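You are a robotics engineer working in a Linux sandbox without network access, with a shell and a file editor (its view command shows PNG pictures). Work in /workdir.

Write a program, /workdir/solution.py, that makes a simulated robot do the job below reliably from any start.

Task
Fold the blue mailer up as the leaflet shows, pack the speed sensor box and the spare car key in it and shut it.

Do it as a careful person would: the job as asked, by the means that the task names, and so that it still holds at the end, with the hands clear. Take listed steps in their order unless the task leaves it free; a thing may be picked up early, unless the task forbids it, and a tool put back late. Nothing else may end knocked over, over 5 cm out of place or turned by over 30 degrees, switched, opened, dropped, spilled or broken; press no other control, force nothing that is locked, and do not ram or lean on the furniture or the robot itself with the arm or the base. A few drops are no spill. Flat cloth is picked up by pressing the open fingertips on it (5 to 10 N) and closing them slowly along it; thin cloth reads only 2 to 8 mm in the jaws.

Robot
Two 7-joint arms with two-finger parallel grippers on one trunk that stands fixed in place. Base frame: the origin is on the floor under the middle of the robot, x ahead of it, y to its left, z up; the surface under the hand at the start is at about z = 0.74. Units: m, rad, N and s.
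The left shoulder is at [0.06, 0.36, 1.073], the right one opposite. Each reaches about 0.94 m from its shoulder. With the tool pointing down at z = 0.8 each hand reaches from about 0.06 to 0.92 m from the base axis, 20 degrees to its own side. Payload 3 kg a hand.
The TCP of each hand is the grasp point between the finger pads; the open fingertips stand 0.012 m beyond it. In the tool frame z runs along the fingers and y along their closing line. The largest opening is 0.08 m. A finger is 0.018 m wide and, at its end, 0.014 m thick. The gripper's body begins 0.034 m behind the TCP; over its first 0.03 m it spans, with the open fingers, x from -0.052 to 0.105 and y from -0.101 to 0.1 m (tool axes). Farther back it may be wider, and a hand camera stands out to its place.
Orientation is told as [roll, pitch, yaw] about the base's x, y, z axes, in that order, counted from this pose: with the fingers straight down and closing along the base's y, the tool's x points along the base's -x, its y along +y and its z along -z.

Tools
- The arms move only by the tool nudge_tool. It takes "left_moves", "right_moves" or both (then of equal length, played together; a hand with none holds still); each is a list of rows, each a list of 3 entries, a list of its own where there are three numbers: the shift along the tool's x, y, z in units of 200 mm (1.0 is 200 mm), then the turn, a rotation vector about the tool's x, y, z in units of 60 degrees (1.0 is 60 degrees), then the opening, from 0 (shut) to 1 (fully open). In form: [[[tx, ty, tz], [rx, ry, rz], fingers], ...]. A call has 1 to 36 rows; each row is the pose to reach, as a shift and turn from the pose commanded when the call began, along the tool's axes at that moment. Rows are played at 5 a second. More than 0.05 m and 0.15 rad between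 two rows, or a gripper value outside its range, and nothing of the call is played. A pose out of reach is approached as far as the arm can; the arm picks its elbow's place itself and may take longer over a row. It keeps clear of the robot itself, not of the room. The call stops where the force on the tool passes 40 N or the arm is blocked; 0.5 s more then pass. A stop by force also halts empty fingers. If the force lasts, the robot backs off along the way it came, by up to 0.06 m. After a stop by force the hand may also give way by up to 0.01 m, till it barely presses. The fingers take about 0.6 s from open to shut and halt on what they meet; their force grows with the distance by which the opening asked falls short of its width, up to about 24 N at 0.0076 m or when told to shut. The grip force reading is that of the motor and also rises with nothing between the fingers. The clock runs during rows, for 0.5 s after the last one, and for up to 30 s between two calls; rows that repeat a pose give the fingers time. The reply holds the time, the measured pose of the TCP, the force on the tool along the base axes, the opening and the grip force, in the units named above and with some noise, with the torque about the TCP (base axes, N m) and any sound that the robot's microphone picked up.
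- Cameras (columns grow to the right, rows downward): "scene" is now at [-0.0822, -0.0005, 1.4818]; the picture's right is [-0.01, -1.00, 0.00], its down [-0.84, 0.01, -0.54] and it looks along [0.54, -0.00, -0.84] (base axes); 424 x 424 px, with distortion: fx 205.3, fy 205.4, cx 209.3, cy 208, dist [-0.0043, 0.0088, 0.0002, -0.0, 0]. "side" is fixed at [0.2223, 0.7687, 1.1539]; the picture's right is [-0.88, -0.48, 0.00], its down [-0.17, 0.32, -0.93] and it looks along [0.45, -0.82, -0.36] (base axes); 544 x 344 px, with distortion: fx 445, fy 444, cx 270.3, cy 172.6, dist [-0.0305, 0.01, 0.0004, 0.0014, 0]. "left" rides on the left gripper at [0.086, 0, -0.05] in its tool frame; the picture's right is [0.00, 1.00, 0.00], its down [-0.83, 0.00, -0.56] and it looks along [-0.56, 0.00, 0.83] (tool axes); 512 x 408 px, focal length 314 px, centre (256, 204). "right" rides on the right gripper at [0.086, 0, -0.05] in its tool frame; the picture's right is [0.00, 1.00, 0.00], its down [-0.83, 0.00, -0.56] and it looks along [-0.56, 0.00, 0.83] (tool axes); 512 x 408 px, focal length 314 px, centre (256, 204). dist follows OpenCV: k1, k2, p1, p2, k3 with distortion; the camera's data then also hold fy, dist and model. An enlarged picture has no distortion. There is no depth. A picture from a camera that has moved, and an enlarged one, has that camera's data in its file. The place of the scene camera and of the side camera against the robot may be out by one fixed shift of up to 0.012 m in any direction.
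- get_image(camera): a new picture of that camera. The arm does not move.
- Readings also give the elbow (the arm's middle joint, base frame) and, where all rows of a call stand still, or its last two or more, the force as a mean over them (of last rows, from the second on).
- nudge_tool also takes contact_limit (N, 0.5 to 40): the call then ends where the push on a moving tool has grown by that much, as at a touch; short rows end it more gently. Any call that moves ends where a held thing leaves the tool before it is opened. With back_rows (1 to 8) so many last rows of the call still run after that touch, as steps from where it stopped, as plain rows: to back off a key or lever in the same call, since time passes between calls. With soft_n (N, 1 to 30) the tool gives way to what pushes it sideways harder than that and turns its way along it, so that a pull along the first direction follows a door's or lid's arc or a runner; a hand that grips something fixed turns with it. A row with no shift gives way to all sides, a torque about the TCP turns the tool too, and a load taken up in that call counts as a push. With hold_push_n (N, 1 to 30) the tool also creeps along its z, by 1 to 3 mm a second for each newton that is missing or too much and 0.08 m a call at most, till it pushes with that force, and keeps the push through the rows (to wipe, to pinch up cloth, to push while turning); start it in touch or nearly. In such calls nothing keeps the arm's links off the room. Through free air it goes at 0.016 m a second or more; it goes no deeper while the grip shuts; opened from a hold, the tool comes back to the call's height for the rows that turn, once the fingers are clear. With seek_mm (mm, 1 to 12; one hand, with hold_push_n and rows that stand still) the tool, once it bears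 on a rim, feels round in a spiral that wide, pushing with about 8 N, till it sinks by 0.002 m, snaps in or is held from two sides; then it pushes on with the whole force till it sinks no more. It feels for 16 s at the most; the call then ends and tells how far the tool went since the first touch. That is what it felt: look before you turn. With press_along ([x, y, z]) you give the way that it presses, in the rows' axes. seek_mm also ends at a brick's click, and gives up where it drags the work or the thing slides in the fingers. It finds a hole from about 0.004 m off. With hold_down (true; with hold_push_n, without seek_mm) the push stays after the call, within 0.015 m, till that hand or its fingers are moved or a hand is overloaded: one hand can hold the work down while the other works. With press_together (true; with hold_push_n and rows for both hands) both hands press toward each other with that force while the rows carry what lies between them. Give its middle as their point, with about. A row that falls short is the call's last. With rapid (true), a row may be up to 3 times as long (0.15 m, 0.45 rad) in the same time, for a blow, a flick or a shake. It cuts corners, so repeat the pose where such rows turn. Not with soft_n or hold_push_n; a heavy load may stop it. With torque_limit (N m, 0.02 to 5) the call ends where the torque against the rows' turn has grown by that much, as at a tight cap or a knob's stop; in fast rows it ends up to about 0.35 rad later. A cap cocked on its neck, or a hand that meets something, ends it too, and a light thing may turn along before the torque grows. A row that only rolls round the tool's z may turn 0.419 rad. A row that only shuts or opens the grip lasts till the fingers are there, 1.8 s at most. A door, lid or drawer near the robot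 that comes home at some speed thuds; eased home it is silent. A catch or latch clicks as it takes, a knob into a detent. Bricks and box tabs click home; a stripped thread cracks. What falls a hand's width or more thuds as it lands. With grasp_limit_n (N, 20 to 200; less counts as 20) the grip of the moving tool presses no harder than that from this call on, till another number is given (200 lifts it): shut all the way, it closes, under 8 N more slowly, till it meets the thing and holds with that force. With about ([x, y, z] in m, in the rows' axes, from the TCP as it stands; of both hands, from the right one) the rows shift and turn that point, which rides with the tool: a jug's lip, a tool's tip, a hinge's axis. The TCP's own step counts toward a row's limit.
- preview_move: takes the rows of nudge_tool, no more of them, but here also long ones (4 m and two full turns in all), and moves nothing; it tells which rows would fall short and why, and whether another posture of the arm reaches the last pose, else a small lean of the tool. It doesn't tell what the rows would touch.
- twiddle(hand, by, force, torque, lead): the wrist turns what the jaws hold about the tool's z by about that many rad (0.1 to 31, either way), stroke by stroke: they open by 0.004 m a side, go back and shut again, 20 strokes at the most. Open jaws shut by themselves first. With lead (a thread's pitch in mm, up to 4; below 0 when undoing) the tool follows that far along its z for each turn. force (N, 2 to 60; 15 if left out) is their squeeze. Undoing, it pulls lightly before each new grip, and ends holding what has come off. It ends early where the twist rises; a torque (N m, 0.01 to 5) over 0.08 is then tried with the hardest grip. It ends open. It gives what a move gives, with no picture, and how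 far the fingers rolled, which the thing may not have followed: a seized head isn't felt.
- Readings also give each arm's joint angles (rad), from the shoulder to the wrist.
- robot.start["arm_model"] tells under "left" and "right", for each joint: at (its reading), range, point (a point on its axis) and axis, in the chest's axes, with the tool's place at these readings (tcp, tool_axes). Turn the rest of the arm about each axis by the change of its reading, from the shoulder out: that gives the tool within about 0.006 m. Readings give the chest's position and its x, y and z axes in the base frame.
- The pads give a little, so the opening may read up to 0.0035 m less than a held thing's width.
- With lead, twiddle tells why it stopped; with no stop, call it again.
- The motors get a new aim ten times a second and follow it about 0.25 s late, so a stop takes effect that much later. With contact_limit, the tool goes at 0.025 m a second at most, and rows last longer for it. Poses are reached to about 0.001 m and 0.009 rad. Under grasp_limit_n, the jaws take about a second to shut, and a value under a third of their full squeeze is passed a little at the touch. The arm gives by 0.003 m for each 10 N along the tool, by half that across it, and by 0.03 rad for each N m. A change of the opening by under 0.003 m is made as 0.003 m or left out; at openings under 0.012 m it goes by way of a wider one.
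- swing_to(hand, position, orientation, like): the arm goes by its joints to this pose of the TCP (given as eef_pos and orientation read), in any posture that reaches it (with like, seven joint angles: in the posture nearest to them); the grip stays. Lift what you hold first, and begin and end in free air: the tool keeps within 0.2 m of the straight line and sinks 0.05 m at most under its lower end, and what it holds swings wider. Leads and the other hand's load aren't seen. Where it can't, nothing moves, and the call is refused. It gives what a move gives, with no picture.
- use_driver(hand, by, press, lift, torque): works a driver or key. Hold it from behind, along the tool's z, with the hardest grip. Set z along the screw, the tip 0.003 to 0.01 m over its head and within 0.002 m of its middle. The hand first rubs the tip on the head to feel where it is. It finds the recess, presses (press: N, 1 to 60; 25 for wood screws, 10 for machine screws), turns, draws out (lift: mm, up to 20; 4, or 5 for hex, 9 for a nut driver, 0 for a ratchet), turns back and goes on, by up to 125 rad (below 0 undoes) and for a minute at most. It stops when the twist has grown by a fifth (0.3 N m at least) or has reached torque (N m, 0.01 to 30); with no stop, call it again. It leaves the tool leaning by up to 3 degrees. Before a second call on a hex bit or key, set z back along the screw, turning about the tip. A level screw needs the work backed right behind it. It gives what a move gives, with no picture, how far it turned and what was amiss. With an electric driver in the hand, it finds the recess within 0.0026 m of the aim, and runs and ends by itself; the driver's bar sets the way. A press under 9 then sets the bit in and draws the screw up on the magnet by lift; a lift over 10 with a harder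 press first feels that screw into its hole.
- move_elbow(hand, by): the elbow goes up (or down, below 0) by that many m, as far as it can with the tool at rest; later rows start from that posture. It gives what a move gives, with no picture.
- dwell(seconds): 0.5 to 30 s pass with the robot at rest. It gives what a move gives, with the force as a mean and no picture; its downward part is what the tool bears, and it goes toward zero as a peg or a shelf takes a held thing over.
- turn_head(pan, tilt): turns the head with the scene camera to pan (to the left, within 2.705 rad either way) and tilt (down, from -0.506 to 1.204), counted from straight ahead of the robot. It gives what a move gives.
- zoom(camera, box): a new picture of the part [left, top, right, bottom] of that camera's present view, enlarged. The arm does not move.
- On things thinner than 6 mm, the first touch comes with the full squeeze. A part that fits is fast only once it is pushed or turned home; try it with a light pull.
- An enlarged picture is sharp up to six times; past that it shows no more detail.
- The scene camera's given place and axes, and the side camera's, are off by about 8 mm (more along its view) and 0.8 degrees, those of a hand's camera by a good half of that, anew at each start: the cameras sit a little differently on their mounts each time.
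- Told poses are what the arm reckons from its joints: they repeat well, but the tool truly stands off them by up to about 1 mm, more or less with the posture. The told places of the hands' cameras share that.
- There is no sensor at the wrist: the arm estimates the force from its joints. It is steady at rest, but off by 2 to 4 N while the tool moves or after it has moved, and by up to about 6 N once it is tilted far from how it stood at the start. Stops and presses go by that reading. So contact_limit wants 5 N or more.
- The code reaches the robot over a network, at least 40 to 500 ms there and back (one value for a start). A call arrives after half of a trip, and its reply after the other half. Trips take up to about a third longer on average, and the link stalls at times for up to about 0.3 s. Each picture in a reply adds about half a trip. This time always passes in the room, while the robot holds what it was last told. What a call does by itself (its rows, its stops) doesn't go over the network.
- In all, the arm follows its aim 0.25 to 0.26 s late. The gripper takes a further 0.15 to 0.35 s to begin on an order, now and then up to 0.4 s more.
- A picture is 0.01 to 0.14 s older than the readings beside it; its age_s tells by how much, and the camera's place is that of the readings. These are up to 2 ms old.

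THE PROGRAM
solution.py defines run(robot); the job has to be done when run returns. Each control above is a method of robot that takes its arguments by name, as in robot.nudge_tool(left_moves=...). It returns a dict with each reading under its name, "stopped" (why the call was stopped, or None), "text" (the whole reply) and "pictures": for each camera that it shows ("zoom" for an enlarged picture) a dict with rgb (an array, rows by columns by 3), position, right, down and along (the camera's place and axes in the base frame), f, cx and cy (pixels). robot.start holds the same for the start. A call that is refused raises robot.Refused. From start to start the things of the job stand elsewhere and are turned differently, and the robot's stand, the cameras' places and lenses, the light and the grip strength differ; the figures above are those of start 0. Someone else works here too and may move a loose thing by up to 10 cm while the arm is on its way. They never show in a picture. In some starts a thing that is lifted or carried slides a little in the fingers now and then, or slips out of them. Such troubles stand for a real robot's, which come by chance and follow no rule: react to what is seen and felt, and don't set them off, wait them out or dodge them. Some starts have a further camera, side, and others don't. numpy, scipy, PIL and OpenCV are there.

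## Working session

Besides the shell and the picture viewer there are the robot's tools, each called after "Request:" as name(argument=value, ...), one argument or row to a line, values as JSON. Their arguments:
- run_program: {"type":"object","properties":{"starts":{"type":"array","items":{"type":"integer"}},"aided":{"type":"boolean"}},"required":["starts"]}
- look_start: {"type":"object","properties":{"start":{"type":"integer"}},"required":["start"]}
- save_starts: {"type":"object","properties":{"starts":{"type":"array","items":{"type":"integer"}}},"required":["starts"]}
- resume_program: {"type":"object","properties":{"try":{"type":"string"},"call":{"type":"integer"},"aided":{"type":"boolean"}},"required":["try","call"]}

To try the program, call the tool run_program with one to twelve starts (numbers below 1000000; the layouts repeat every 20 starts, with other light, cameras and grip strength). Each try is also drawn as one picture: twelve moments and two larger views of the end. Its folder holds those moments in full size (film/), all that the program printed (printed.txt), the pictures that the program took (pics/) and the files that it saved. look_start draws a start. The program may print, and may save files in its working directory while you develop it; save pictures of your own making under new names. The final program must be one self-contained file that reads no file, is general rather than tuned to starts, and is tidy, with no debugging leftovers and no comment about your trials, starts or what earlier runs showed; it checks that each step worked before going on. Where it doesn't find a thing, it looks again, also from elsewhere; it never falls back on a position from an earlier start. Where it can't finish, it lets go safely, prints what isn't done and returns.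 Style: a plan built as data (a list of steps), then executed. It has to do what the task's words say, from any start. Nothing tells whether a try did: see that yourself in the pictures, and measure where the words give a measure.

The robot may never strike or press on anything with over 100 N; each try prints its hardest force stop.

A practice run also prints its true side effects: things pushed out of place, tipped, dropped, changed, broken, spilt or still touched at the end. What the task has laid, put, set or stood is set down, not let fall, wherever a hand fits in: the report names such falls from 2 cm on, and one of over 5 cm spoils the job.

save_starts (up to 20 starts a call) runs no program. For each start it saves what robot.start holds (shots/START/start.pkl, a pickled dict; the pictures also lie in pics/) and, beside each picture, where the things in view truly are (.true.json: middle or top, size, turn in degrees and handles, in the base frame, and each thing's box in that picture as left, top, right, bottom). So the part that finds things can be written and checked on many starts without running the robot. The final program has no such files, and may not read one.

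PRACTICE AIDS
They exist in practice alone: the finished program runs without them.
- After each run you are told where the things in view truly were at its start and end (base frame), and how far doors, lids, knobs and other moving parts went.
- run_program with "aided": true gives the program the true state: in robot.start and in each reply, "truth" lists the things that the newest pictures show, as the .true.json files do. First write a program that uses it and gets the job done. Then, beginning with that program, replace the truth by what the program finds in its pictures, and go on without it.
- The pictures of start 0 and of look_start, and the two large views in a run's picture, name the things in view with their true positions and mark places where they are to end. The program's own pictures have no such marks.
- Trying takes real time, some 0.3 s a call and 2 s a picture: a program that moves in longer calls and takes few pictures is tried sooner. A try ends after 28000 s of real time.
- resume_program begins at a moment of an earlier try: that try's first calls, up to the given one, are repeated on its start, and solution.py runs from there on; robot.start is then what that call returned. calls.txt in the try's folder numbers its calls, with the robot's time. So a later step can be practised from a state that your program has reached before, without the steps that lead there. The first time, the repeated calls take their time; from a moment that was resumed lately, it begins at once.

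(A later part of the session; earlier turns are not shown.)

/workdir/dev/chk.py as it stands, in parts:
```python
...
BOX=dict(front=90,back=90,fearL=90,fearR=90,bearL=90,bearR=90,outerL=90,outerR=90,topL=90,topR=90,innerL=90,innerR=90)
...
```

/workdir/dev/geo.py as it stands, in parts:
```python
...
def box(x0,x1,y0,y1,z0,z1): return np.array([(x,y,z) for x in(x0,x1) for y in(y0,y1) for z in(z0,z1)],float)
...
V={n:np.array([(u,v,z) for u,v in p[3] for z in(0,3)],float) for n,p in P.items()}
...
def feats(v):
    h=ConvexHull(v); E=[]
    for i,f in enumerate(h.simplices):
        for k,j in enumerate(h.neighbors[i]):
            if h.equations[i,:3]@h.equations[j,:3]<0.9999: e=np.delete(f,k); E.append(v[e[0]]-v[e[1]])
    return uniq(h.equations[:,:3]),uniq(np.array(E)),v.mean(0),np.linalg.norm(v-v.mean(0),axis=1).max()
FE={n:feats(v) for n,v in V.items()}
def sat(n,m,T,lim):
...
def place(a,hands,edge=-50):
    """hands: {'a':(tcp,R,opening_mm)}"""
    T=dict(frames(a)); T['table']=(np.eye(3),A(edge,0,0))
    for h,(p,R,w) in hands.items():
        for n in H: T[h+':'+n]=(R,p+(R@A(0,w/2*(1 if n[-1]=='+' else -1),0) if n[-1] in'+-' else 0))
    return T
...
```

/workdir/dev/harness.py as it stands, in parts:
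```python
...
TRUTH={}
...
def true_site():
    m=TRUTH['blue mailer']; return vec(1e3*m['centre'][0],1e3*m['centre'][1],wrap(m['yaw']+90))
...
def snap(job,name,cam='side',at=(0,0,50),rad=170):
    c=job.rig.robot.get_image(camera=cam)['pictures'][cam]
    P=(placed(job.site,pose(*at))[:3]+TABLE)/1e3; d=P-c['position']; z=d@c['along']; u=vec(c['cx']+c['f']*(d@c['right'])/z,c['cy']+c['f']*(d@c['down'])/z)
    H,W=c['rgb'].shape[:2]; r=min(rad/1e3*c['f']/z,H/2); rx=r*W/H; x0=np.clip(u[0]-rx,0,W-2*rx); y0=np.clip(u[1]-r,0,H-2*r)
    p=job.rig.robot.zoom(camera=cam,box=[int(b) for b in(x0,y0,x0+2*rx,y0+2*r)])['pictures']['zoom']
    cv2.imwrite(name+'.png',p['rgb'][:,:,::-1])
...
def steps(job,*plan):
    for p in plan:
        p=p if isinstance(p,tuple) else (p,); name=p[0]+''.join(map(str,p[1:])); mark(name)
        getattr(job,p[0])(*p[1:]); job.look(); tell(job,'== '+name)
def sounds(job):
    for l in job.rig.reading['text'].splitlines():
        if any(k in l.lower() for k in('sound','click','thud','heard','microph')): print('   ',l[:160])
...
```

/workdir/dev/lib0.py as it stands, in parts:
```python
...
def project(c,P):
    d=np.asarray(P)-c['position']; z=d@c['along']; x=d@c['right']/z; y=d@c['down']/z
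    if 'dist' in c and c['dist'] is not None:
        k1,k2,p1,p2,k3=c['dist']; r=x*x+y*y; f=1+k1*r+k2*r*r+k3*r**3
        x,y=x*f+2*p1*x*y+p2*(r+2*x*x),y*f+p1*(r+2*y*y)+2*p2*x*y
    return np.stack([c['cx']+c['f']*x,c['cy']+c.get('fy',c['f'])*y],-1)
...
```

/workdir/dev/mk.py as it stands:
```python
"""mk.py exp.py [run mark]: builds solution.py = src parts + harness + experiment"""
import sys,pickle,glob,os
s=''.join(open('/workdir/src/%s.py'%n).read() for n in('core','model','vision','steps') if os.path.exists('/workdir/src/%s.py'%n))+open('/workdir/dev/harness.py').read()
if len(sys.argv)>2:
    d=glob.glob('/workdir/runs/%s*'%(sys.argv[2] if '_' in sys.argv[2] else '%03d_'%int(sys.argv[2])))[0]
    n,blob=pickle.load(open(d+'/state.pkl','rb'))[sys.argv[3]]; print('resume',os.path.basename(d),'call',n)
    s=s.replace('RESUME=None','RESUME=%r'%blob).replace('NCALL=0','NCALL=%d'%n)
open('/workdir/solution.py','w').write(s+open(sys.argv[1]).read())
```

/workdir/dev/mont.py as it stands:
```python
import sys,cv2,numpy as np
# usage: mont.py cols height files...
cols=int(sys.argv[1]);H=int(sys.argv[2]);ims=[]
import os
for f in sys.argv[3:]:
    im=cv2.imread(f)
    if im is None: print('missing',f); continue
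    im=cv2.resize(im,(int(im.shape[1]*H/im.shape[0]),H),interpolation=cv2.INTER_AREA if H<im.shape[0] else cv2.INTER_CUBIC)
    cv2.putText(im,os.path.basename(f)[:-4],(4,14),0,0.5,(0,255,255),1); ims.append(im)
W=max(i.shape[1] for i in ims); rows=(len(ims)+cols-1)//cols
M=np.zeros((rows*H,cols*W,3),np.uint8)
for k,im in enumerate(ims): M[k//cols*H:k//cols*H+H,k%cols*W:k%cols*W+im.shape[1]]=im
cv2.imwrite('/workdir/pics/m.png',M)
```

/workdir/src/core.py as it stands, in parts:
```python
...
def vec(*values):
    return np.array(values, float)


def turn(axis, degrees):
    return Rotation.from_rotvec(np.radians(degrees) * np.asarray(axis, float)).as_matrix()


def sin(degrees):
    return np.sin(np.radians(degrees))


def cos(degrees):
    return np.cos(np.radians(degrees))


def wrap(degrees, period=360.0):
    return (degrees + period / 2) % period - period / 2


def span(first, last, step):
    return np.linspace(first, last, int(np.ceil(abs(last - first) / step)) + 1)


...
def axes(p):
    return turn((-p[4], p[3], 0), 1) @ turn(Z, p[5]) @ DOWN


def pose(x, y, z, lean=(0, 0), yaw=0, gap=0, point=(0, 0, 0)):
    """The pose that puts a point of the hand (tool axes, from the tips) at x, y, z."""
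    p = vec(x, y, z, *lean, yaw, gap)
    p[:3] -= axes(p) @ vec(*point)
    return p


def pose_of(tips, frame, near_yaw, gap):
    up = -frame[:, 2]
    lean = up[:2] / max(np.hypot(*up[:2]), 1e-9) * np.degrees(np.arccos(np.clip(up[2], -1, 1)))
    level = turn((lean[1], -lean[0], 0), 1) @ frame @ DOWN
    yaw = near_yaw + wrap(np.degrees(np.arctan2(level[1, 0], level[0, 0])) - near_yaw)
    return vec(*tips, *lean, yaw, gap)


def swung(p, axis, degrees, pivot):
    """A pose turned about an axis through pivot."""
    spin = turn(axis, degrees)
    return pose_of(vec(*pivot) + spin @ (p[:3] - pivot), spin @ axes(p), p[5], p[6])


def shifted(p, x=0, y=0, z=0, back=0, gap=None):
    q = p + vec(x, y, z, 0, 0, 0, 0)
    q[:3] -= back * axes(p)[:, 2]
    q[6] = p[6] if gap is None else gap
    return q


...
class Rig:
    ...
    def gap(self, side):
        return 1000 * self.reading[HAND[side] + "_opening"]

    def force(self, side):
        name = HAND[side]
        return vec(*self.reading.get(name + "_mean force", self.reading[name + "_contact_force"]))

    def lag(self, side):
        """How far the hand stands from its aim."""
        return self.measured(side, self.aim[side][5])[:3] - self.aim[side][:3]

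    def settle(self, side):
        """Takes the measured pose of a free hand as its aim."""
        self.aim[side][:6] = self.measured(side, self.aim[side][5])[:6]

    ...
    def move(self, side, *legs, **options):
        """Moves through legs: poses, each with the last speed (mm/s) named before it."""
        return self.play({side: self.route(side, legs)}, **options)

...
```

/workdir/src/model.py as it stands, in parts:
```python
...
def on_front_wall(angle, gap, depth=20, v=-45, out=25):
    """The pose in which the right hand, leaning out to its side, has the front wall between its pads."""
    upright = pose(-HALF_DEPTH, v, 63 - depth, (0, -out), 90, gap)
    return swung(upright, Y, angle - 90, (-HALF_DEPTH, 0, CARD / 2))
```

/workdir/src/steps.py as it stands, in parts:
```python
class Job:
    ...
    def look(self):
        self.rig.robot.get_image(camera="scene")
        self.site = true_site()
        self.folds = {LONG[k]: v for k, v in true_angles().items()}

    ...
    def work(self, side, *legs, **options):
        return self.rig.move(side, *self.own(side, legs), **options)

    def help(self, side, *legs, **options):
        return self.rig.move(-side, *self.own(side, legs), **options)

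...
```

Request:
resume_program(
  try="046_start17",
  call=159,
  aided=true,
)

```text
start 17: the program ran to its end; ended at 433 s after 35 calls; force stops 0; side effects: none; picture: runs/048_start17/film.png
truly, at the start (base frame, m): blue mailer middle [0.588, 0.063, 0.741], turned -89.0 degrees; speed sensor box middle [0.503, 0.408, 0.75], turned 7.0 degrees; blue mailer inside top [0.592, 0.063, 0.743], turned -89.0 degrees; spare car key middle [0.597, -0.227, 0.748], turned -106.0 degrees; blue mailer right inner wall middle [0.59, -0.123, 0.741], turned to -0.0 degrees (shut 90.0, open 0.0); blue mailer right wall top middle [0.589, -0.09, 0.741], turned to -0.0 degrees (shut 90.0, open 0.0); blue mailer right outer wall middle [0.589, -0.056, 0.741], turned to -0.0 degrees (shut 90.0, open 0.0); blue mailer right front ear middle [0.508, -0.046, 0.741], turned to -0.0 degrees (shut 90.0, open 0.0); blue mailer right back ear middle [0.669, -0.044, 0.741], turned to 0.0 degrees (shut 90.0, open 0.0); blue mailer left inner wall middle [0.585, 0.248, 0.741], turned to -0.0 degrees (shut 90.0, open 0.0); blue mailer front wall middle [0.506, 0.062, 0.741], turned to 0.0 degrees (shut 90.0, open 0.0); blue mailer left wall top middle [0.586, 0.215, 0.741], turned to -0.0 degrees (shut 90.0, open 0.0); blue mailer right lid wing middle [0.751, -0.035, 0.741], turned to 0.0 degrees (shut 90.0, open 0.0); blue mailer back wall middle [0.67, 0.064, 0.741], turned to -0.0 degrees (shut 90.0, open 0.0); blue mailer left outer wall middle [0.586, 0.182, 0.741], turned to -0.0 degrees (shut 90.0, open 0.0); blue mailer left front ear middle [0.506, 0.169, 0.741], turned to -0.0 degrees (shut 90.0, open 0.0)
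truly, at the end (base frame, m): blue mailer middle [0.57, 0.004, 0.741], turned -90.0 degrees; speed sensor box middle [0.503, 0.408, 0.75], turned 7.0 degrees; spare car key middle [0.625, -0.239, 0.748], turned -132.0 degrees; blue mailer right wall top middle [0.569, -0.081, 0.803], turned to 80.7 degrees (shut 90.0, open 0.0); blue mailer left wall top middle [0.57, 0.089, 0.803], turned to 85.2 degrees (shut 90.0, open 0.0); blue mailer right outer wall middle [0.569, -0.084, 0.772], turned to 89.6 degrees (shut 90.0, open 0.0); blue mailer right inner wall middle [0.569, -0.077, 0.774], turned to 98.6 degrees (shut 90.0, open 0.0); blue mailer right lid wing middle [0.571, -0.072, 0.778], turned to 92.7 degrees (shut 90.0, open 0.0); blue mailer left outer wall middle [0.57, 0.093, 0.772], turned to 89.6 degrees (shut 90.0, open 0.0); blue mailer left inner wall middle [0.57, 0.086, 0.773], turned to 94.1 degrees (shut 90.0, open 0.0); blue mailer left lid wing middle [0.571, 0.08, 0.778], turned to 94.0 degrees (shut 90.0, open 0.0); blue mailer lid middle [0.57, 0.004, 0.8], turned to 91.5 degrees (shut 90.0, open 0.0); blue mailer front wall middle [0.518, 0.004, 0.772], turned to 89.3 degrees (shut 90.0, open 0.0); blue mailer tuck flap middle [0.521, 0.004, 0.771], turned to 88.1 degrees (shut 90.0, open 0.0); blue mailer back wall middle [0.621, 0.004, 0.772], turned to 91.2 degrees (shut 90.0, open 0.0); leaflet middle [0.964, 0.082, 0.873], turned -83.0 degrees
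truly, parts that move: blue mailer right inner wall turns from 90 (shut) to 0 (open) degrees: -0 at the start, -0 to 98.6 on the way, 98.6 at the end; blue mailer right wall top turns from 90 (shut) to 0 (open) degrees: -0 at the start, -0 to 80.7 on the way, 80.7 at the end; blue mailer right outer wall turns from 90 (shut) to 0 (open) degrees: -0 at the start, -0 to 89.6 on the way, 89.6 at the end; blue mailer right front ear turns from 90 (shut) to 0 (open) degrees: -0 at the start, -0 to -0 on the way, -0 at the end; blue mailer right back ear turns from 90 (shut) to 0 (open) degrees: 0 at the start, 0 to 0 on the way, 0 at the end; blue mailer left inner wall turns from 90 (shut) to 0 (open) degrees: -0 at the start, -0 to 94.1 on the way, 94.1 at the end; blue mailer front wall turns from 90 (shut) to 0 (open) degrees: 0 at the start, 0 to 89.9 on the way, 89.3 at the end; blue mailer left wall top turns from 90 (shut) to 0 (open) degrees: -0 at the start, -0 to 85.2 on the way, 85.2 at the end
113.0 lid 36 flap 101 wingL 94 wingR 93 | 570 5 -1 z0 t0 | lag [-0.3  0.1  0.5] F [-2. -2.  2.] gap 50.4
97.0 lid 49 flap 105 wingL 94 wingR 93 | 574 5 -1 z0 t0 | lag [-0.3  0.7  1.4] F [-6. -1.  3.] gap 46.9
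83.0 lid 64 flap 106 wingL 94 wingR 93 | 575 4 0 z1 t0 | lag [-0.2  0.5  2.2] F [-6. -5.  7.] gap 42.0
74.0 lid 73 flap 107 wingL 94 wingR 93 | 576 4 0 z0 t0 | lag [1.  0.4 1.7] F [-2. -3.  6.] gap 40.9
68.5 lid 82 flap 97 wingL 94 wingR 93 | 575 4 0 z0 t0 | lag [1.4 0.1 0.4] F [-0. -0.  4.] gap 43.7
68.5 lid 84 flap 96 wingL 94 wingR 93 | 569 4 0 z0 t0 | lag [ 0.5  0.1 -0.4] F [-2. -0.  0.] gap 64.0
press lid 88 flap 91 wingL 94 wingR 93 | 570 4 0 z0 t0 | lag [1.2 0.5 0.3] F [-2. -1.  3.] gap 64.0
press lid 92 flap 88 wingL 94 wingR 93 | 570 4 0 z0 t0 | lag [1.5 0.6 2.5] F [-3. -2.  6.] gap 64.0
press lid 92 flap 88 wingL 94 wingR 93 | 570 4 0 z0 t0 | lag [1.5 0.4 5.8] F [-6. -4. 14.] gap 63.7
free lid 92 flap 88 wingL 94 wingR 93 | 570 4 0 z0 t0 | lag [-0.4 -0.3 -0.9] F [-2. -1.  1.] gap 70.0
== shut-1 t420 front 89 back 91 lid 92 flap 88 fearL 89 bearL 90 wingL 94 outerL 90 topL 85 innerL 94 fearR 90 bearR 90 wingR 93 outerR 90 topR 81 innerR 99 | 570 4 0
10 s t432 front 89 back 91 lid 92 flap 88 fearL 89 bearL 90 wingL 94 outerL 90 topL 85 innerL 94 fearR 90 bearR 90 wingR 93 outerR 90 topR 81 innerR 99 | 570 4 0
marks {'shut-1': 160, 'end': 194}
```

```bash
cd /workdir
python3 dev/mont.py 3 330 runs/048_start17/a.png runs/048_start17/b.png runs/048_start17/c.png; mkdir -p keep && cp -r src keep/src_048
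```

```text
(no output)
```

View /workdir/pics/m.png

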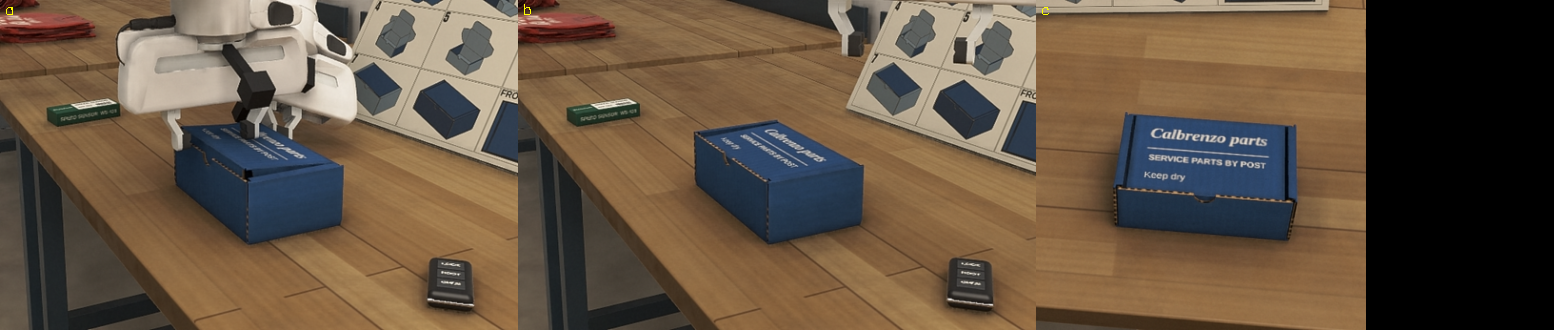

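```bash
cd /workdir
(python3 /tmp/pack.py 0 0 1 35 4 & python3 /tmp/pack.py 0 0 2 35 4 ; wait) 2>&1 | cut -c1-400
```

```text
   a:tip- sideL 6.5;   a:fin- front 4.0;   a:fin- sideL 4.6;   a:palm front 4.0;   a:palm lid 4.0;   a:palm flap 4.0;   a:palm sideL 4.4;   a:block front 7.4;   item base 0.0;wing 0.0 flap 0.0 f 34.2 [ -1.4  14.4  45.8 -27.1  31.5 -34.9  38.    3.7   9. ] pen 0 23
[  14.    43.4   65.   -42.7   -4.5 -128.3   46. ]
   a:fin- front 4.0;   a:palm front 4.0;   a:palm lid 4.2;   a:palm flap 4.0;   a:palm sideL 7.6;   item base 0.0;wing 0.0 flap 0.0 f 34.1 [ -1.8 -14.9  45.8 -26.5  31.  -36.2  38.    6.9   9. ] pen 0 34
[  13.5   14.4   64.6  -41.5   -0.9 -128.9   46. ]
```

```bash
cd /workdir && cat >> src/steps.py <<'E'

    def find(self, name):
        self.rig.robot.get_image(camera="scene")
        t = TRUTH[name]
        return vec(1e3 * t["centre"][0], 1e3 * t["centre"][1], t["yaw"])

    def pack_sensor(self, side):
        x, y, yaw = self.find("speed sensor box")
        yaw = wrap(yaw + 70, 180) - 70
        grip = pose(x - 38 * cos(yaw), y - 38 * sin(yaw), 8, yaw=yaw, gap=65)
        self.rig.move(side, shifted(grip, z=150), shifted(grip, z=30), 60, grip, shifted(grip, gap=0), 80, shifted(grip, z=30, gap=0),
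                      220, shifted(grip, z=170, gap=0), carrying=True)
        print('gap', self.rig.gap(side))
        held = pose(0, 38, -2, yaw=-90)
        spin = turn(Z, -26.5) @ turn(X, 31) @ turn(Y, -37)
        down = pose_of(vec(-2, -8, 46.5) + spin @ held[:3], spin @ axes(held), -120, 0)
        self.work(side, 150, shifted(down, x=-40, z=100), 100, shifted(down, x=-8, z=25), 20, shifted(down, z=5), 7.5, down, carrying=True)
        items(self, 'down', side); snap(self, 'a')
        self.work(side, shifted(down, gap=48), shifted(down, gap=48))
        items(self, 'open', side)
        self.work(side, 25, shifted(down, back=20, gap=48), 150, shifted(down, back=90, gap=48), 220, pose(-20, 230, 190, yaw=-60, gap=48))
        items(self, 'away', side); snap(self, 'b', 'scene')

    def tilt_back(self, side):
        level = on_front_wall(90, 0)
        self.help(side, shifted(shifted(level, gap=40), y=-60, z=110), shifted(level, z=60, gap=40), 120, shifted(level, gap=40), level)
        for angle in (20, 28, 36):
            self.help(side, 60, swung(level, Y, angle, (53, 0, 0)), carrying=True)
            items(self, 'tilt %d' % angle, -side)
        self.help(side, 60, *[swung(level, Y, angle, (53, 0, 0)) for angle in span(36, 3, 8)], 10, level, carrying=True)
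        self.help(side, shifted(level, gap=40), 220, shifted(level, z=70, gap=40), pose(-60, -220, 190, yaw=45, gap=40))
        items(self, 'level', -side)

    def pack_key(self, side):
        x, y, yaw = self.find("spare car key")
        grip = pose(x, y, 8, yaw=wrap(yaw + 90, 180), gap=80)
        self.rig.move(side, shifted(grip, z=150), shifted(grip, z=30), 60, grip, shifted(grip, gap=0), 80, shifted(grip, z=30, gap=0),
                      220, shifted(grip, z=150, gap=0), carrying=True)
        print('gap', self.rig.gap(side))
        down = pose(-22, 0, 20)
        self.work(side, 150, shifted(down, x=-10, z=110), 100, shifted(down, z=15), 15, down, carrying=True)
        items(self, 'down', side)
        self.work(side, shifted(down, gap=80), shifted(down, gap=80), 100, shifted(down, x=-10, z=80, gap=80), 220, pose(-20, 230, 190, gap=48))
        items(self, 'away', side); snap(self, 'c', 'scene')
E
cat >> dev/harness.py <<'E'
def items(job,tag,side=None):
    job.rig.robot.get_image(camera='scene'); m=true_site(); s=tag+' | %.0f %.0f %.0f t%s'%(*m,TRUTH['blue mailer']['tilt'])
    for n in('speed sensor box','spare car key'):
        t=TRUTH[n]; c=turn(Z,-m[2])@(1e3*vec(*t['centre'])-vec(m[0],m[1],740)); s+=' | %s %s yaw %.0f tilt %s'%(n[:5],np.round(c),wrap(t['yaw']-m[2]-90,180),t['tilt'])
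    if side: s+=' | lag %s F %s gap %.1f'%(np.round(job.rig.lag(side),1),np.round(job.rig.force(side)),job.rig.gap(side))
    print(s); sounds(job)
E
cat > dev/x14.py <<'E'
def test(job):
    rig=job.rig; job.look()
    steps(job,('drop_front',1)); rig.settle(-1)
    steps(job,('pack_sensor',1),('tilt_back',1),('pack_key',-1))
E
python3 dev/mk.py dev/x14.py 43 end
```

```text
resume 043_start17 call 133
```

Request:
resume_program(
  try="043_start17",
  call=133,
  aided=true,
)

```text
start 17: the program ran to its end; ended at 380 s after 37 calls; force stops 0; side effects: speed sensor box was let fall 3 cm into its place; picture: runs/049_start17/film.png
truly, at the start (base frame, m): blue mailer middle [0.588, 0.063, 0.741], turned -89.0 degrees; speed sensor box middle [0.503, 0.408, 0.75], turned 7.0 degrees; blue mailer inside top [0.592, 0.063, 0.743], turned -89.0 degrees; spare car key middle [0.597, -0.227, 0.748], turned -106.0 degrees; blue mailer right inner wall middle [0.59, -0.123, 0.741], turned to -0.0 degrees (shut 90.0, open 0.0); blue mailer right wall top middle [0.589, -0.09, 0.741], turned to -0.0 degrees (shut 90.0, open 0.0); blue mailer right outer wall middle [0.589, -0.056, 0.741], turned to -0.0 degrees (shut 90.0, open 0.0); blue mailer right front ear middle [0.508, -0.046, 0.741], turned to -0.0 degrees (shut 90.0, open 0.0); blue mailer right back ear middle [0.669, -0.044, 0.741], turned to 0.0 degrees (shut 90.0, open 0.0); blue mailer left inner wall middle [0.585, 0.248, 0.741], turned to -0.0 degrees (shut 90.0, open 0.0); blue mailer front wall middle [0.506, 0.062, 0.741], turned to 0.0 degrees (shut 90.0, open 0.0); blue mailer left wall top middle [0.586, 0.215, 0.741], turned to -0.0 degrees (shut 90.0, open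 0.0); blue mailer right lid wing middle [0.751, -0.035, 0.741], turned to 0.0 degrees (shut 90.0, open 0.0); blue mailer back wall middle [0.67, 0.064, 0.741], turned to -0.0 degrees (shut 90.0, open 0.0); blue mailer left outer wall middle [0.586, 0.182, 0.741], turned to -0.0 degrees (shut 90.0, open 0.0); blue mailer left front ear middle [0.506, 0.169, 0.741], turned to -0.0 degrees (shut 90.0, open 0.0)
truly, at the end (base frame, m): blue mailer middle [0.503, 0.169, 0.742], turned -51.0 degrees; speed sensor box middle [0.532, 0.17, 0.753], turned -54.0 degrees; blue mailer inside top [0.506, 0.172, 0.743], turned -51.0 degrees; spare car key middle [0.545, 0.011, 0.748], turned -91.0 degrees; blue mailer lid middle [0.513, 0.177, 0.835], turned to 49.2 degrees (shut 90.0, open 0.0); blue mailer tuck flap middle [0.467, 0.14, 0.883], turned to 1.2 degrees (shut 90.0, open 0.0); blue mailer left lid wing middle [0.452, 0.255, 0.837], turned to -9.5 degrees (shut 90.0, open 0.0); blue mailer right lid wing middle [0.577, 0.102, 0.837], turned to -9.1 degrees (shut 90.0, open 0.0); blue mailer back wall middle [0.543, 0.202, 0.772], turned to 90.8 degrees (shut 90.0, open 0.0); blue mailer left wall top middle [0.449, 0.235, 0.802], turned to 95.0 degrees (shut 90.0, open 0.0); blue mailer right wall top middle [0.557, 0.103, 0.802], turned to 94.9 degrees (shut 90.0, open 0.0); blue mailer left inner wall middle [0.451, 0.232, 0.772], turned to 84.3 degrees (shut 90.0, open 0.0); blue mailer left outer wall middle [0.447, 0.238, 0.772], turned to 89.6 degrees (shut 90.0, open 0.0); blue mailer right inner wall middle [0.555, 0.106, 0.772], turned to 84.4 degrees (shut 90.0, open 0.0); blue mailer front wall middle [0.463, 0.137, 0.772], turned to 90.0 degrees (shut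 90.0, open 0.0); blue mailer right outer wall middle [0.559, 0.101, 0.772], turned to 89.6 degrees (shut 90.0, open 0.0)
truly, parts that move: blue mailer right inner wall turns from 90 (shut) to 0 (open) degrees: -0 at the start, -0 to 98.6 on the way, 84.4 at the end; blue mailer right wall top turns from 90 (shut) to 0 (open) degrees: -0 at the start, -0 to 95.8 on the way, 94.9 at the end; blue mailer right outer wall turns from 90 (shut) to 0 (open) degrees: -0 at the start, -0 to 89.6 on the way, 89.6 at the end; blue mailer right front ear turns from 90 (shut) to 0 (open) degrees: -0 at the start, -0 to -0 on the way, -0 at the end; blue mailer right back ear turns from 90 (shut) to 0 (open) degrees: 0 at the start, 0 to 0 on the way, 0 at the end; blue mailer left inner wall turns from 90 (shut) to 0 (open) degrees: -0 at the start, -0 to 94.5 on the way, 84.3 at the end; blue mailer front wall turns from 90 (shut) to 0 (open) degrees: 0 at the start, 0 to 90.2 on the way, 90 at the end; blue mailer left wall top turns from 90 (shut) to 0 (open) degrees: -0 at the start, -0 to 95.2 on the way, 95 at the end
== drop_front1 t321 front 90 back 90 fearL 89 bearL 89 wingL -1 outerL 90 topL 85 innerL 94 fearR 90 bearR 90 wingR -1 outerR 90 topR 81 innerR 99 | 569 3 -1
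gap 35.7
down | 565 3 -2 t0 | speed [ 1. -9. 47.] yaw -26 tilt 47 | spare [  68. -240.    8.] yaw -40 tilt 0 | lag [ 0.2 -0.8  0.8] F [ 1. -1.  0.] gap 35.3
open | 565 3 -2 t0 | speed [13. -3. 13.] yaw -20 tilt 0 | spare [  68. -240.    8.] yaw -40 tilt 0 | lag [ 0.1 -0.5  0.4] F [ 1. -2. -1.] gap 47.6
away | 565 3 -2 t0 | speed [13. -3. 13.] yaw -20 tilt 0 | spare [  68. -240.    8.] yaw -40 tilt 0 | lag [ 0.1 -0.4  0.9] F [-1. -1.  0.] gap 47.6
== pack_sensor1 t344 front 90 back 90 fearL 89 bearL 89 wingL -1 outerL 90 topL 85 innerL 94 fearR 90 bearR 90 wingR -1 outerR 90 topR 81 innerR 99 | 565 3 -2
tilt 20 | 569 2 -2 t20 | speed [18. -2. 25.] yaw -19 tilt 20 | spare [  64. -239.    8.] yaw -40 tilt 0 | lag [0.5 0.4 0.5] F [ 0. -0. -2.] gap 2.8
tilt 28 | 571 3 -2 t28 | speed [20. -3. 29.] yaw -17 tilt 28 | spare [  62. -240.    8.] yaw -40 tilt 0 | lag [-0.3  0.9  0.5] F [-0. -1. -3.] gap 2.8
tilt 36 | 575 3 -2 t36 | speed [25. -6. 28.] yaw -8 tilt 36 | spare [  58. -240.    8.] yaw -40 tilt 0 | lag [-0.3  0.5  0.2] F [ 0. -1. -3.] gap 2.8
level | 565 4 -2 t0 | speed [31. -9. 13.] yaw 0 tilt 0 | spare [  68. -241.    8.] yaw -40 tilt 0 | lag [0.  0.1 0.1] F [-1.  0. -1.] gap 39.9
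== tilt_back1 t362 front 90 back 90 fearL 89 bearL 89 wingL -1 outerL 90 topL 85 innerL 94 fearR 90 bearR 90 wingR -1 outerR 90 topR 81 innerR 99 | 565 4 -2
gap 67.2
down | 493 163 52 t6 | speed [ 26. -18.  20.] yaw -4 tilt 6 | spare [ -92. -138.   24.] yaw -54 tilt 2 | lag [1.7 1.3 6.2] F [-2. -6. 13.] gap 66.8
away | 503 169 39 t0 | speed [ 23. -17.  13.] yaw -3 tilt 0 | spare [ -67. -149.    8.] yaw -40 tilt 0 | lag [-0.  -0.1  0.3] F [-1. -2. -1.] gap 47.9
== pack_key-1 t378 front 90 back 91 lid 49 flap 1 fearL 89 bearL 89 wingL -10 outerL 90 topL 95 innerL 84 fearR 90 bearR 90 wingR -9 outerR 90 topR 95 innerR 84 | 503 169 39
marks {'drop_front1': 134, 'pack_sensor1': 136, 'tilt_back1': 150, 'pack_key-1': 161, 'end': 170}
```

```bash
cd /workdir
cat > /tmp/pack2.py <<'E'
exec(open('/workdir/dev/chk.py').read())
import sys,time
from scipy.optimize import differential_evolution, minimize
seed=int(sys.argv[1]); Y0=float(sys.argv[2]); Y1=float(sys.argv[3]); NEED=float(sys.argv[4]); HM=float(sys.argv[5])
geo.V['item']=geo.box(-20,20,-50,50,-10,10); geo.FE['item']=geo.feats(geo.V['item'])
geo.V['sideL']=geo.box(-52,52,80.2,89.7,0,65); geo.V['sideR']=geo.box(-52,52,-89.7,-80.2,0,65)
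for n in('sideL','sideR'): geo.FE[n]=geo.feats(geo.V[n])
A=dict(BOX,lid=-1)
OB=['front','back','lid','flap','wingL','wingR','sideL','sideR','table']
HP=['tip+','tip-','fin+','fin-','palm','block','cam','stalk','cable','l7','btn']
def build(x):
    u,v,z,yaw,pitch,roll,e,gam,h=x
    Ri=turn(Z,yaw)@turn(X,pitch)@turn(Y,roll); c=vec(u,v,z)
    g=pose(0,e,-10+h,lean=(0,gam),yaw=-90,gap=43)
    return Ri,c,Ri@axes(g),c+Ri@g[:3]
def clear(x,verbose=False):
    Ri,c,R,tips=build(x)
    T=geo.place(A,{'a':(tips-R[:,2]*12.5,R,43)},-400); T['table']=(np.eye(3),vec(-300,0,0)); T['item']=(Ri,c); T['sideL']=T['sideR']=(np.eye(3),np.zeros(3))
    pen=0
    for n in ['a:'+h for h in HP]+['item']:
        for m in (OB[:-1]+["base"] if n=="item" else OB):
            need=0 if m=="base" else NEED
            d=geo.sat(n,m,T,need+0.01 if not verbose else 8)
            pen+=max(0,need-d)
            if verbose and d<8: print('  ',n,m,round(d,1),end=';')
    return pen+max(0,2+9*abs(sin(x[7]))-x[8])
f=lambda x: x[2]-13+5*clear(x)
t=time.time()
r=differential_evolution(f,[(-25,25),(-45,45),(13,60),(-Y1,-Y0),(-10,45),(-45,20),(10,43),(-45,45),(2,HM)],popsize=14,maxiter=500,seed=seed,tol=1e-4,polish=False,recombination=0.9,mutation=(0.4,0.8))
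print(sys.argv[2:],'f',round(r.fun,1),np.round(r.x,1),'pen',round(clear(r.x,True),2),round(time.time()-t))
Ri,c,R,tips=build(r.x); print(np.round(pose_of(tips,R,-90,46),1))
E
(python3 /tmp/pack2.py 1 20 46 2 12 & python3 /tmp/pack2.py 2 46 75 2 12 ; wait; python3 /tmp/pack2.py 3 30 46 0 12 & python3 /tmp/pack2.py 4 46 75 0 12 ; wait) 2>&1 | cut -c1-400
```

```text
   a:fin- front 2.0;   a:palm front 2.0;   a:palm lid 2.0;   a:palm flap 3.3;   a:palm sideL 6.2;   a:block front 7.2;   item front 2.0;   item base -0.0;['20', '46', '2', '12'] f 27.5 [ -6.  -14.   40.5 -30.6  23.5 -32.5  43.   -0.5  12. ] pen 0.0 26
[  12.8   19.9   59.2  -39.7   -1.4 -127.4   46. ]
   a:tip+ lid 6.4;   a:palm front 2.0;   a:palm lid 2.0;   a:palm sideL 3.3;   a:block front 2.8;   a:cam lid 2.1;   a:cam flap 2.9;   item front 2.0;   item back 3.0;   item lid 2.0;   item base 0.0;['46', '75', '2', '12'] f 28.8 [  0.   -9.6  41.8 -47.6  29.3 -20.8  36.8  -6.5  12. ] pen 0 45
[  22.6   12.    61.5  -40.4   -7.  -142.    46. ]
   a:fin- front 0.0;   a:palm front 0.0;   a:palm lid 0.0;   a:palm sideL 5.4;   a:block front 1.3;   a:cam lid 2.4;   item front 0.0;   item back -0.0;   item lid 5.3;   item base 0.0;['46', '75', '0', '12'] f 22.5 [  0.   -0.   35.5 -46.7  21.5 -16.6  11.2  -4.1  12. ] pen 0.0 22
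[   6.7    7.1   41.4  -29.9   -4.7 -139.3   46. ]
   a:fin- front 0.0;   a:palm front 0.0;   a:palm lid 0.0;   a:palm wingR 1.3;   a:block front 5.1;   a:cam lid 0.1;   item front 0.0;   item back 0.6;   item lid 5.6;   item base 0.0;['30', '46', '0', '12'] f 22.9 [ -0.3 -15.6  35.9 -46.   21.2 -18.6  10.3  -0.6  12. ] pen 0 30
[   5.7   -9.    41.4  -28.4   -0.9 -139.4   46. ]
```

```bash
cd /workdir
cat dev/ortho_all.py; sed -n 1,30p dev/lib0.py | grep -n "def project" -A12; python3 - <<'E'
import json,glob,pickle,numpy as np
for s in range(20):
    d=pickle.load(open(f'/workdir/shots/{s}/start.pkl','rb'))
    T={}
    for f in glob.glob(f'/workdir/shots/{s}/pics/*.true.json'):
        for t in json.load(open(f))['things']: T[t['name']]=t
    c=d['pictures']['scene']
    print(s,'head',d['head pan, tilt'],'cam',np.round(c['position'],2),'L',np.round(d['left_eef_pos'],2),'R',np.round(d['right_eef_pos'],2),'leaf',(T['leaflet']['centre'],T['leaflet']['size'],T['leaflet']['yaw']) if 'leaflet' in T else None, np.round(d['chest axes'][0],3))
E
```

```text
from lib0 import *
import json
out=[]
for s in range(20):
    d=pickle.load(open(f'../shots/{s}/start.pkl','rb')); p=d['pictures']['scene']
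    y,x=np.meshgrid(np.arange(0.75,-0.75,-0.004),np.arange(1.15,0.2,-0.004))
    m=project(p,np.stack([x,y,0*x+0.74],-1)).astype('f4'); o=cv2.remap(p['rgb'],m[...,0]-.5,m[...,1]-.5,cv2.INTER_CUBIC)
    for gx in np.arange(0.3,1.15,0.1):
        r=int(round((1.15-gx)/0.004)); cv2.line(o,(0,r),(10,r),(255,255,0)); cv2.line(o,(183,r),(191,r),(255,255,0)); cv2.putText(o,f'{gx:.1f}',(12,r+3),0,0.3,(255,255,0))
    cv2.putText(o,str(s),(340,20),0,0.6,(255,0,0),2); out.append(o)
M=np.vstack([np.hstack(out[i*5:i*5+5]) for i in range(4)]); cv2.imwrite('../pics/m.png',M[:,:,::-1])
0 head [-0.007, 1.0] cam [-0.08 -0.    1.48] L [0.53 0.26 1.  ] R [ 0.58 -0.17  1.04] leaf None [1. 0. 0.]
1 head [-0.023, 0.953] cam [-0.08 -0.    1.49] L [0.58 0.22 1.01] R [ 0.62 -0.26  1.03] leaf None [1. 0. 0.]
2 head [-0.093, 0.747] cam [-0.06 -0.01  1.5 ] L [0.5  0.17 1.02] R [ 0.57 -0.28  1.01] leaf None [1. 0. 0.]
3 head [0.14, 1.051] cam [-0.09  0.01  1.48] L [0.54 0.33 1.08] R [ 0.52 -0.19  1.02] leaf None [1. 0. 0.]
4 head [-0.056, 0.993] cam [-0.08 -0.    1.48] L [0.65 0.22 0.99] R [ 0.45 -0.27  0.97] leaf None [1. 0. 0.]
5 head [-0.278, 0.909] cam [-0.08 -0.02  1.49] L [0.61 0.14 1.02] R [ 0.52 -0.33  1.02] leaf None [1. 0. 0.]
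6 head [-0.084, 0.892] cam [-0.07 -0.01  1.49] L [0.64 0.24 1.08] R [ 0.6  -0.27  1.01] leaf None [1. 0. 0.]
7 head [-0.147, 1.005] cam [-0.08 -0.01  1.48] L [0.62 0.12 1.02] R [ 0.48 -0.28  0.99] leaf None [1. 0. 0.]
8 head [0.0, 0.84] cam [-0.07 -0.    1.5 ] L [0.55 0.16 1.05] R [ 0.47 -0.32  1.05] leaf None [1. 0. 0.]
9 head [-0.173, 0.806] cam [-0.07 -0.02  1.5 ] L [0.66 0.21 1.01] R [ 0.44 -0.31  1.03] leaf None [1. 0. 0.]
10 head [-0.037, 0.834] cam [-0.07 -0.    1.5 ] L [0.48 0.08 1.  ] R [ 0.45 -0.28  1.08] leaf None [1. 0. 0.]
11 head [0.246, 0.625] cam [-0.06  0.03  1.52] L [0.56 0.31 1.  ] R [ 0.68 -0.13  1.07] leaf None [1. 0. 0.]
12 head [-0.044, 0.82] cam [-0.07 -0.    1.5 ] L [0.55 0.13 0.99] R [ 0.48 -0.22  1.06] leaf None [1. 0. 0.]
13 head [0.024, 0.651] cam [-0.06  0.    1.51] L [0.32 0.69 0.98] R [ 0.55 -0.16  1.03] leaf None [1. 0. 0.]
14 head [0.035, 0.815] cam [-0.07  0.    1.5 ] L [0.59 0.25 1.03] R [ 0.47 -0.3   1.02] leaf None [1. 0. 0.]
15 head [-0.101, 0.658] cam [-0.06 -0.01  1.51] L [0.52 0.11 1.01] R [ 0.53 -0.44  1.05] leaf None [1. 0. 0.]
16 head [0.028, 0.693] cam [-0.06  0.    1.51] L [0.33 0.69 1.04] R [ 0.67 -0.14  1.04] leaf None [1. 0. 0.]
17 head [0.091, 0.834] cam [-0.07  0.01  1.5 ] L [0.56 0.38 1.02] R [ 0.55 -0.15  0.98] leaf None [1. 0. 0.]
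18 head [-0.066, 0.867] cam [-0.07 -0.01  1.49] L [0.55 0.1  1.  ] R [ 0.59 -0.29  1.07] leaf None [1. 0. 0.]
19 head [0.117, 0.852] cam [-0.07  0.01  1.49] L [0.48 0.4  1.03] R [ 0.48 -0.06  1.04] leaf None [1. 0. 0.]
```

```bash
cd /workdir/dev && python3 ortho_all.py; grep -n "def project" -A10 lib0.py; cat ../runs/049_start17/pics/*zoom.json | head -c 900; ls ../runs/049_start17/pics | tail -8
```

```text
72:def project(c,P):
73-    d=np.asarray(P)-c['position']; z=d@c['along']; x=d@c['right']/z; y=d@c['down']/z
74-    if 'dist' in c and c['dist'] is not None:
75-        k1,k2,p1,p2,k3=c['dist']; r=x*x+y*y; f=1+k1*r+k2*r*r+k3*r**3
76-        x,y=x*f+2*p1*x*y+p2*(r+2*x*x),y*f+p1*(r+2*y*y)+2*p2*x*y
77-    return np.stack([c['cx']+c['f']*x,c['cy']+c.get('fy',c['f'])*y],-1)
78-def zoomat(b,cam,c,P,rad,name):
79-    u=project(c,P); r=max(rad*c['f']/np.linalg.norm(P-c['position']),20); H,W=c['rgb'].shape[:2]
80-    rx=r*W/H
81-    x0=np.clip(u[0]-rx,0,W-2*rx); y0=np.clip(u[1]-r,0,H-2*r)
82-    return b.pic(cam,name,[x0,y0,x0+2*rx,y0+2*r])
{"position": [-0.0703, 0.0085, 1.4965], "right": [0.0899, -0.996, 0.0], "down": [-0.7378, -0.0666, -0.6717], "along": [0.669, 0.0604, -0.7408], "f": 1184.2, "cx": 137.4, "cy": 214.6, "age_s": 0.049}{"position": [0.1941, -0.683, 1.0656], "right": [0.9007, -0.4344, 0.0], "down": [-0.103, -0.2135, -0.9715], "along": [0.4221, 0.875, -0.237], "f": 829.7, "cx": 233.3, "cy": 89.2, "age_s": 0.083}{"position": [-0.0703, 0.0085, 1.4965], "right": [0.0899, -0.996, 0.0], "down": [-0.7378, -0.0666, -0.6717], "along": [0.669, 0.0604, -0.7408], "f": 1184.2, "cx": 137.4, "cy": 211.9, "age_s": 0.03}{"position": [-0.0703, 0.0085, 1.4965], "right": [0.0898, -0.996, 0.0], "down": [-0.7378, -0.0665, -0.6718], "along": [0.669, 0.0604, -0.7408], "f": 1184.2,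 "cx": 137.4, "cy": 206.5, "age_s": 0.051}211_scene.json
211_scene.png
212_scene.json
212_scene.png
213_zoom.json
213_zoom.png
214_scene.json
214_scene.png
```

View /workdir/pics/m.png

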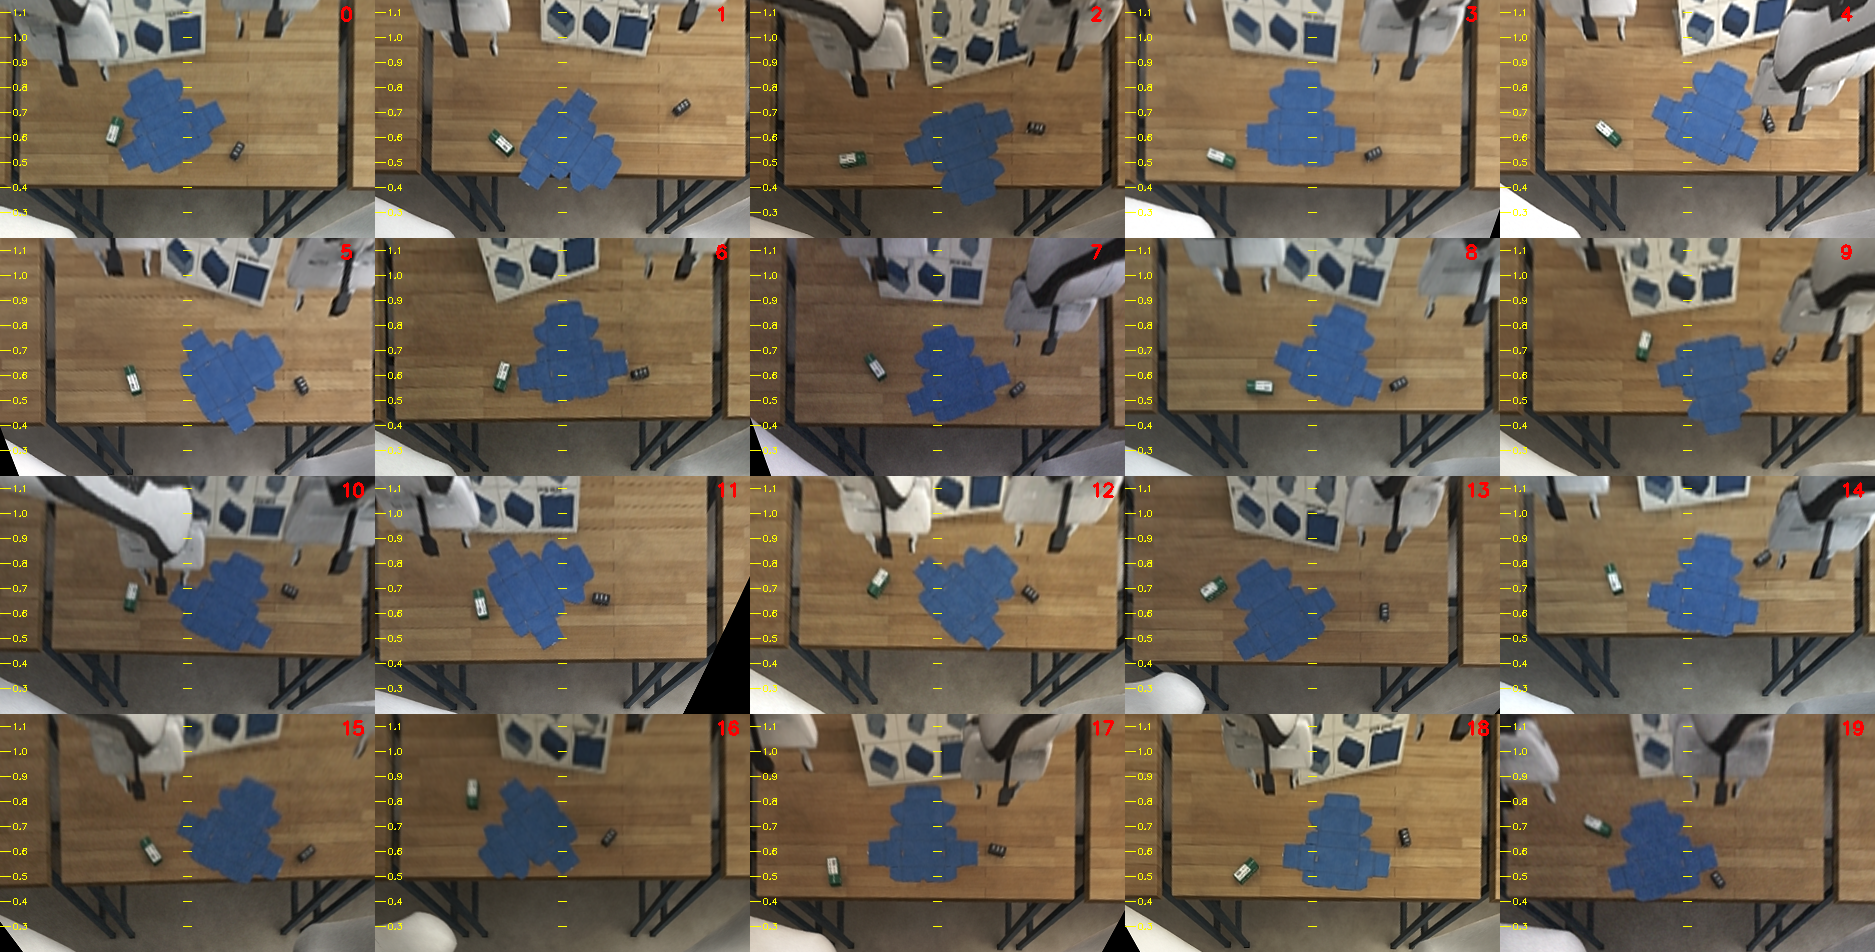

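```bash
cd /workdir && cat > dev/vdata.py <<'E'
import json,glob,pickle,numpy as np,cv2
def start_pic(s,cam='scene'):
    d=pickle.load(open(f'/workdir/shots/{s}/start.pkl','rb')); p=dict(d['pictures'][cam]); T={}
    for f in glob.glob(f'/workdir/shots/{s}/pics/*.true.json'):
        for t in json.load(open(f))['things']: T[t['name']]=t
    if p.get('dist') is not None:
        K=np.array([[p['f'],0,p['cx']-.5],[0,p['fy'],p['cy']-.5],[0,0,1]]); K2=K.copy(); K2[1,1]=p['f']
        p['rgb']=cv2.undistort(p['rgb'],K,np.array(p['dist'],float),None,K2); p.pop('dist'); p.pop('fy')
    return p,T
def run_pic(path):
    p=json.load(open(path.replace('.png','.json'))); p['rgb']=cv2.imread(path)[:,:,::-1].copy(); return p
def tsite(t,d=0): return np.array([1e3*t['centre'][0],1e3*t['centre'][1],t['yaw']+d])
E
python3 - <<'E'
import sys; sys.path[:0]=['/workdir/dev']
from vdata import *
from lib0 import project
for s in range(20):
    p,T=start_pic(s); im=p['rgb'].astype(float)+6
    def at(P):
        u=np.round(project(p,np.array(P))-.5).astype(int); return im[u[...,1],u[...,0]].reshape(-1,3)
    c=T['blue mailer']['centre']; g=np.mgrid[-1:1:9j,-1:1:9j].reshape(2,-1).T
    b=np.median(at(np.c_[c[0]+.04*g[:,0],c[1]+.04*g[:,1],0.74+0*g[:,0]]),0)
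    W=at(np.c_[0.62+.08*g[:,0],0.45*g[:,1],0.74+0*g[:,0]]); W=W[W[:,0]>W[:,2]*1.1]; w=np.median(W,0); lw=np.log(W[:,2]/W[:,0])
    f=np.median(at(np.c_[0.3+.02*g[:,0],0.1*g[:,1],0.74+0*g[:,0]]),0)
    def obj(n,key):
        x0,y0,x1,y1=T[n]['box']; q=im[y0-2:y1+3,x0-2:x1+3].reshape(-1,3); return q[np.argsort(key(q))[:6]].mean(0)
    gr=obj('speed sensor box',lambda q:-q[:,1]/(q[:,0]+q[:,2])); k=obj('spare car key',lambda q:q.sum(1))
    L=lambda v:'%3.0f %5.2f %5.2f'%(v.mean(),np.log(v[2]/v[0]),np.log(v[1]/np.sqrt(v[0]*v[2])))
    print('%2d'%s,'blue',L(b),'| wood',L(w),'sd %.2f'%lw.std(),'| floor',L(f),'| green',L(gr),'| key',L(k))
E
```

```text
Traceback (most recent call last):
  File "<stdin>", line 14, in <module>
  File "<stdin>", line 13, in obj
KeyError: 'box'
```

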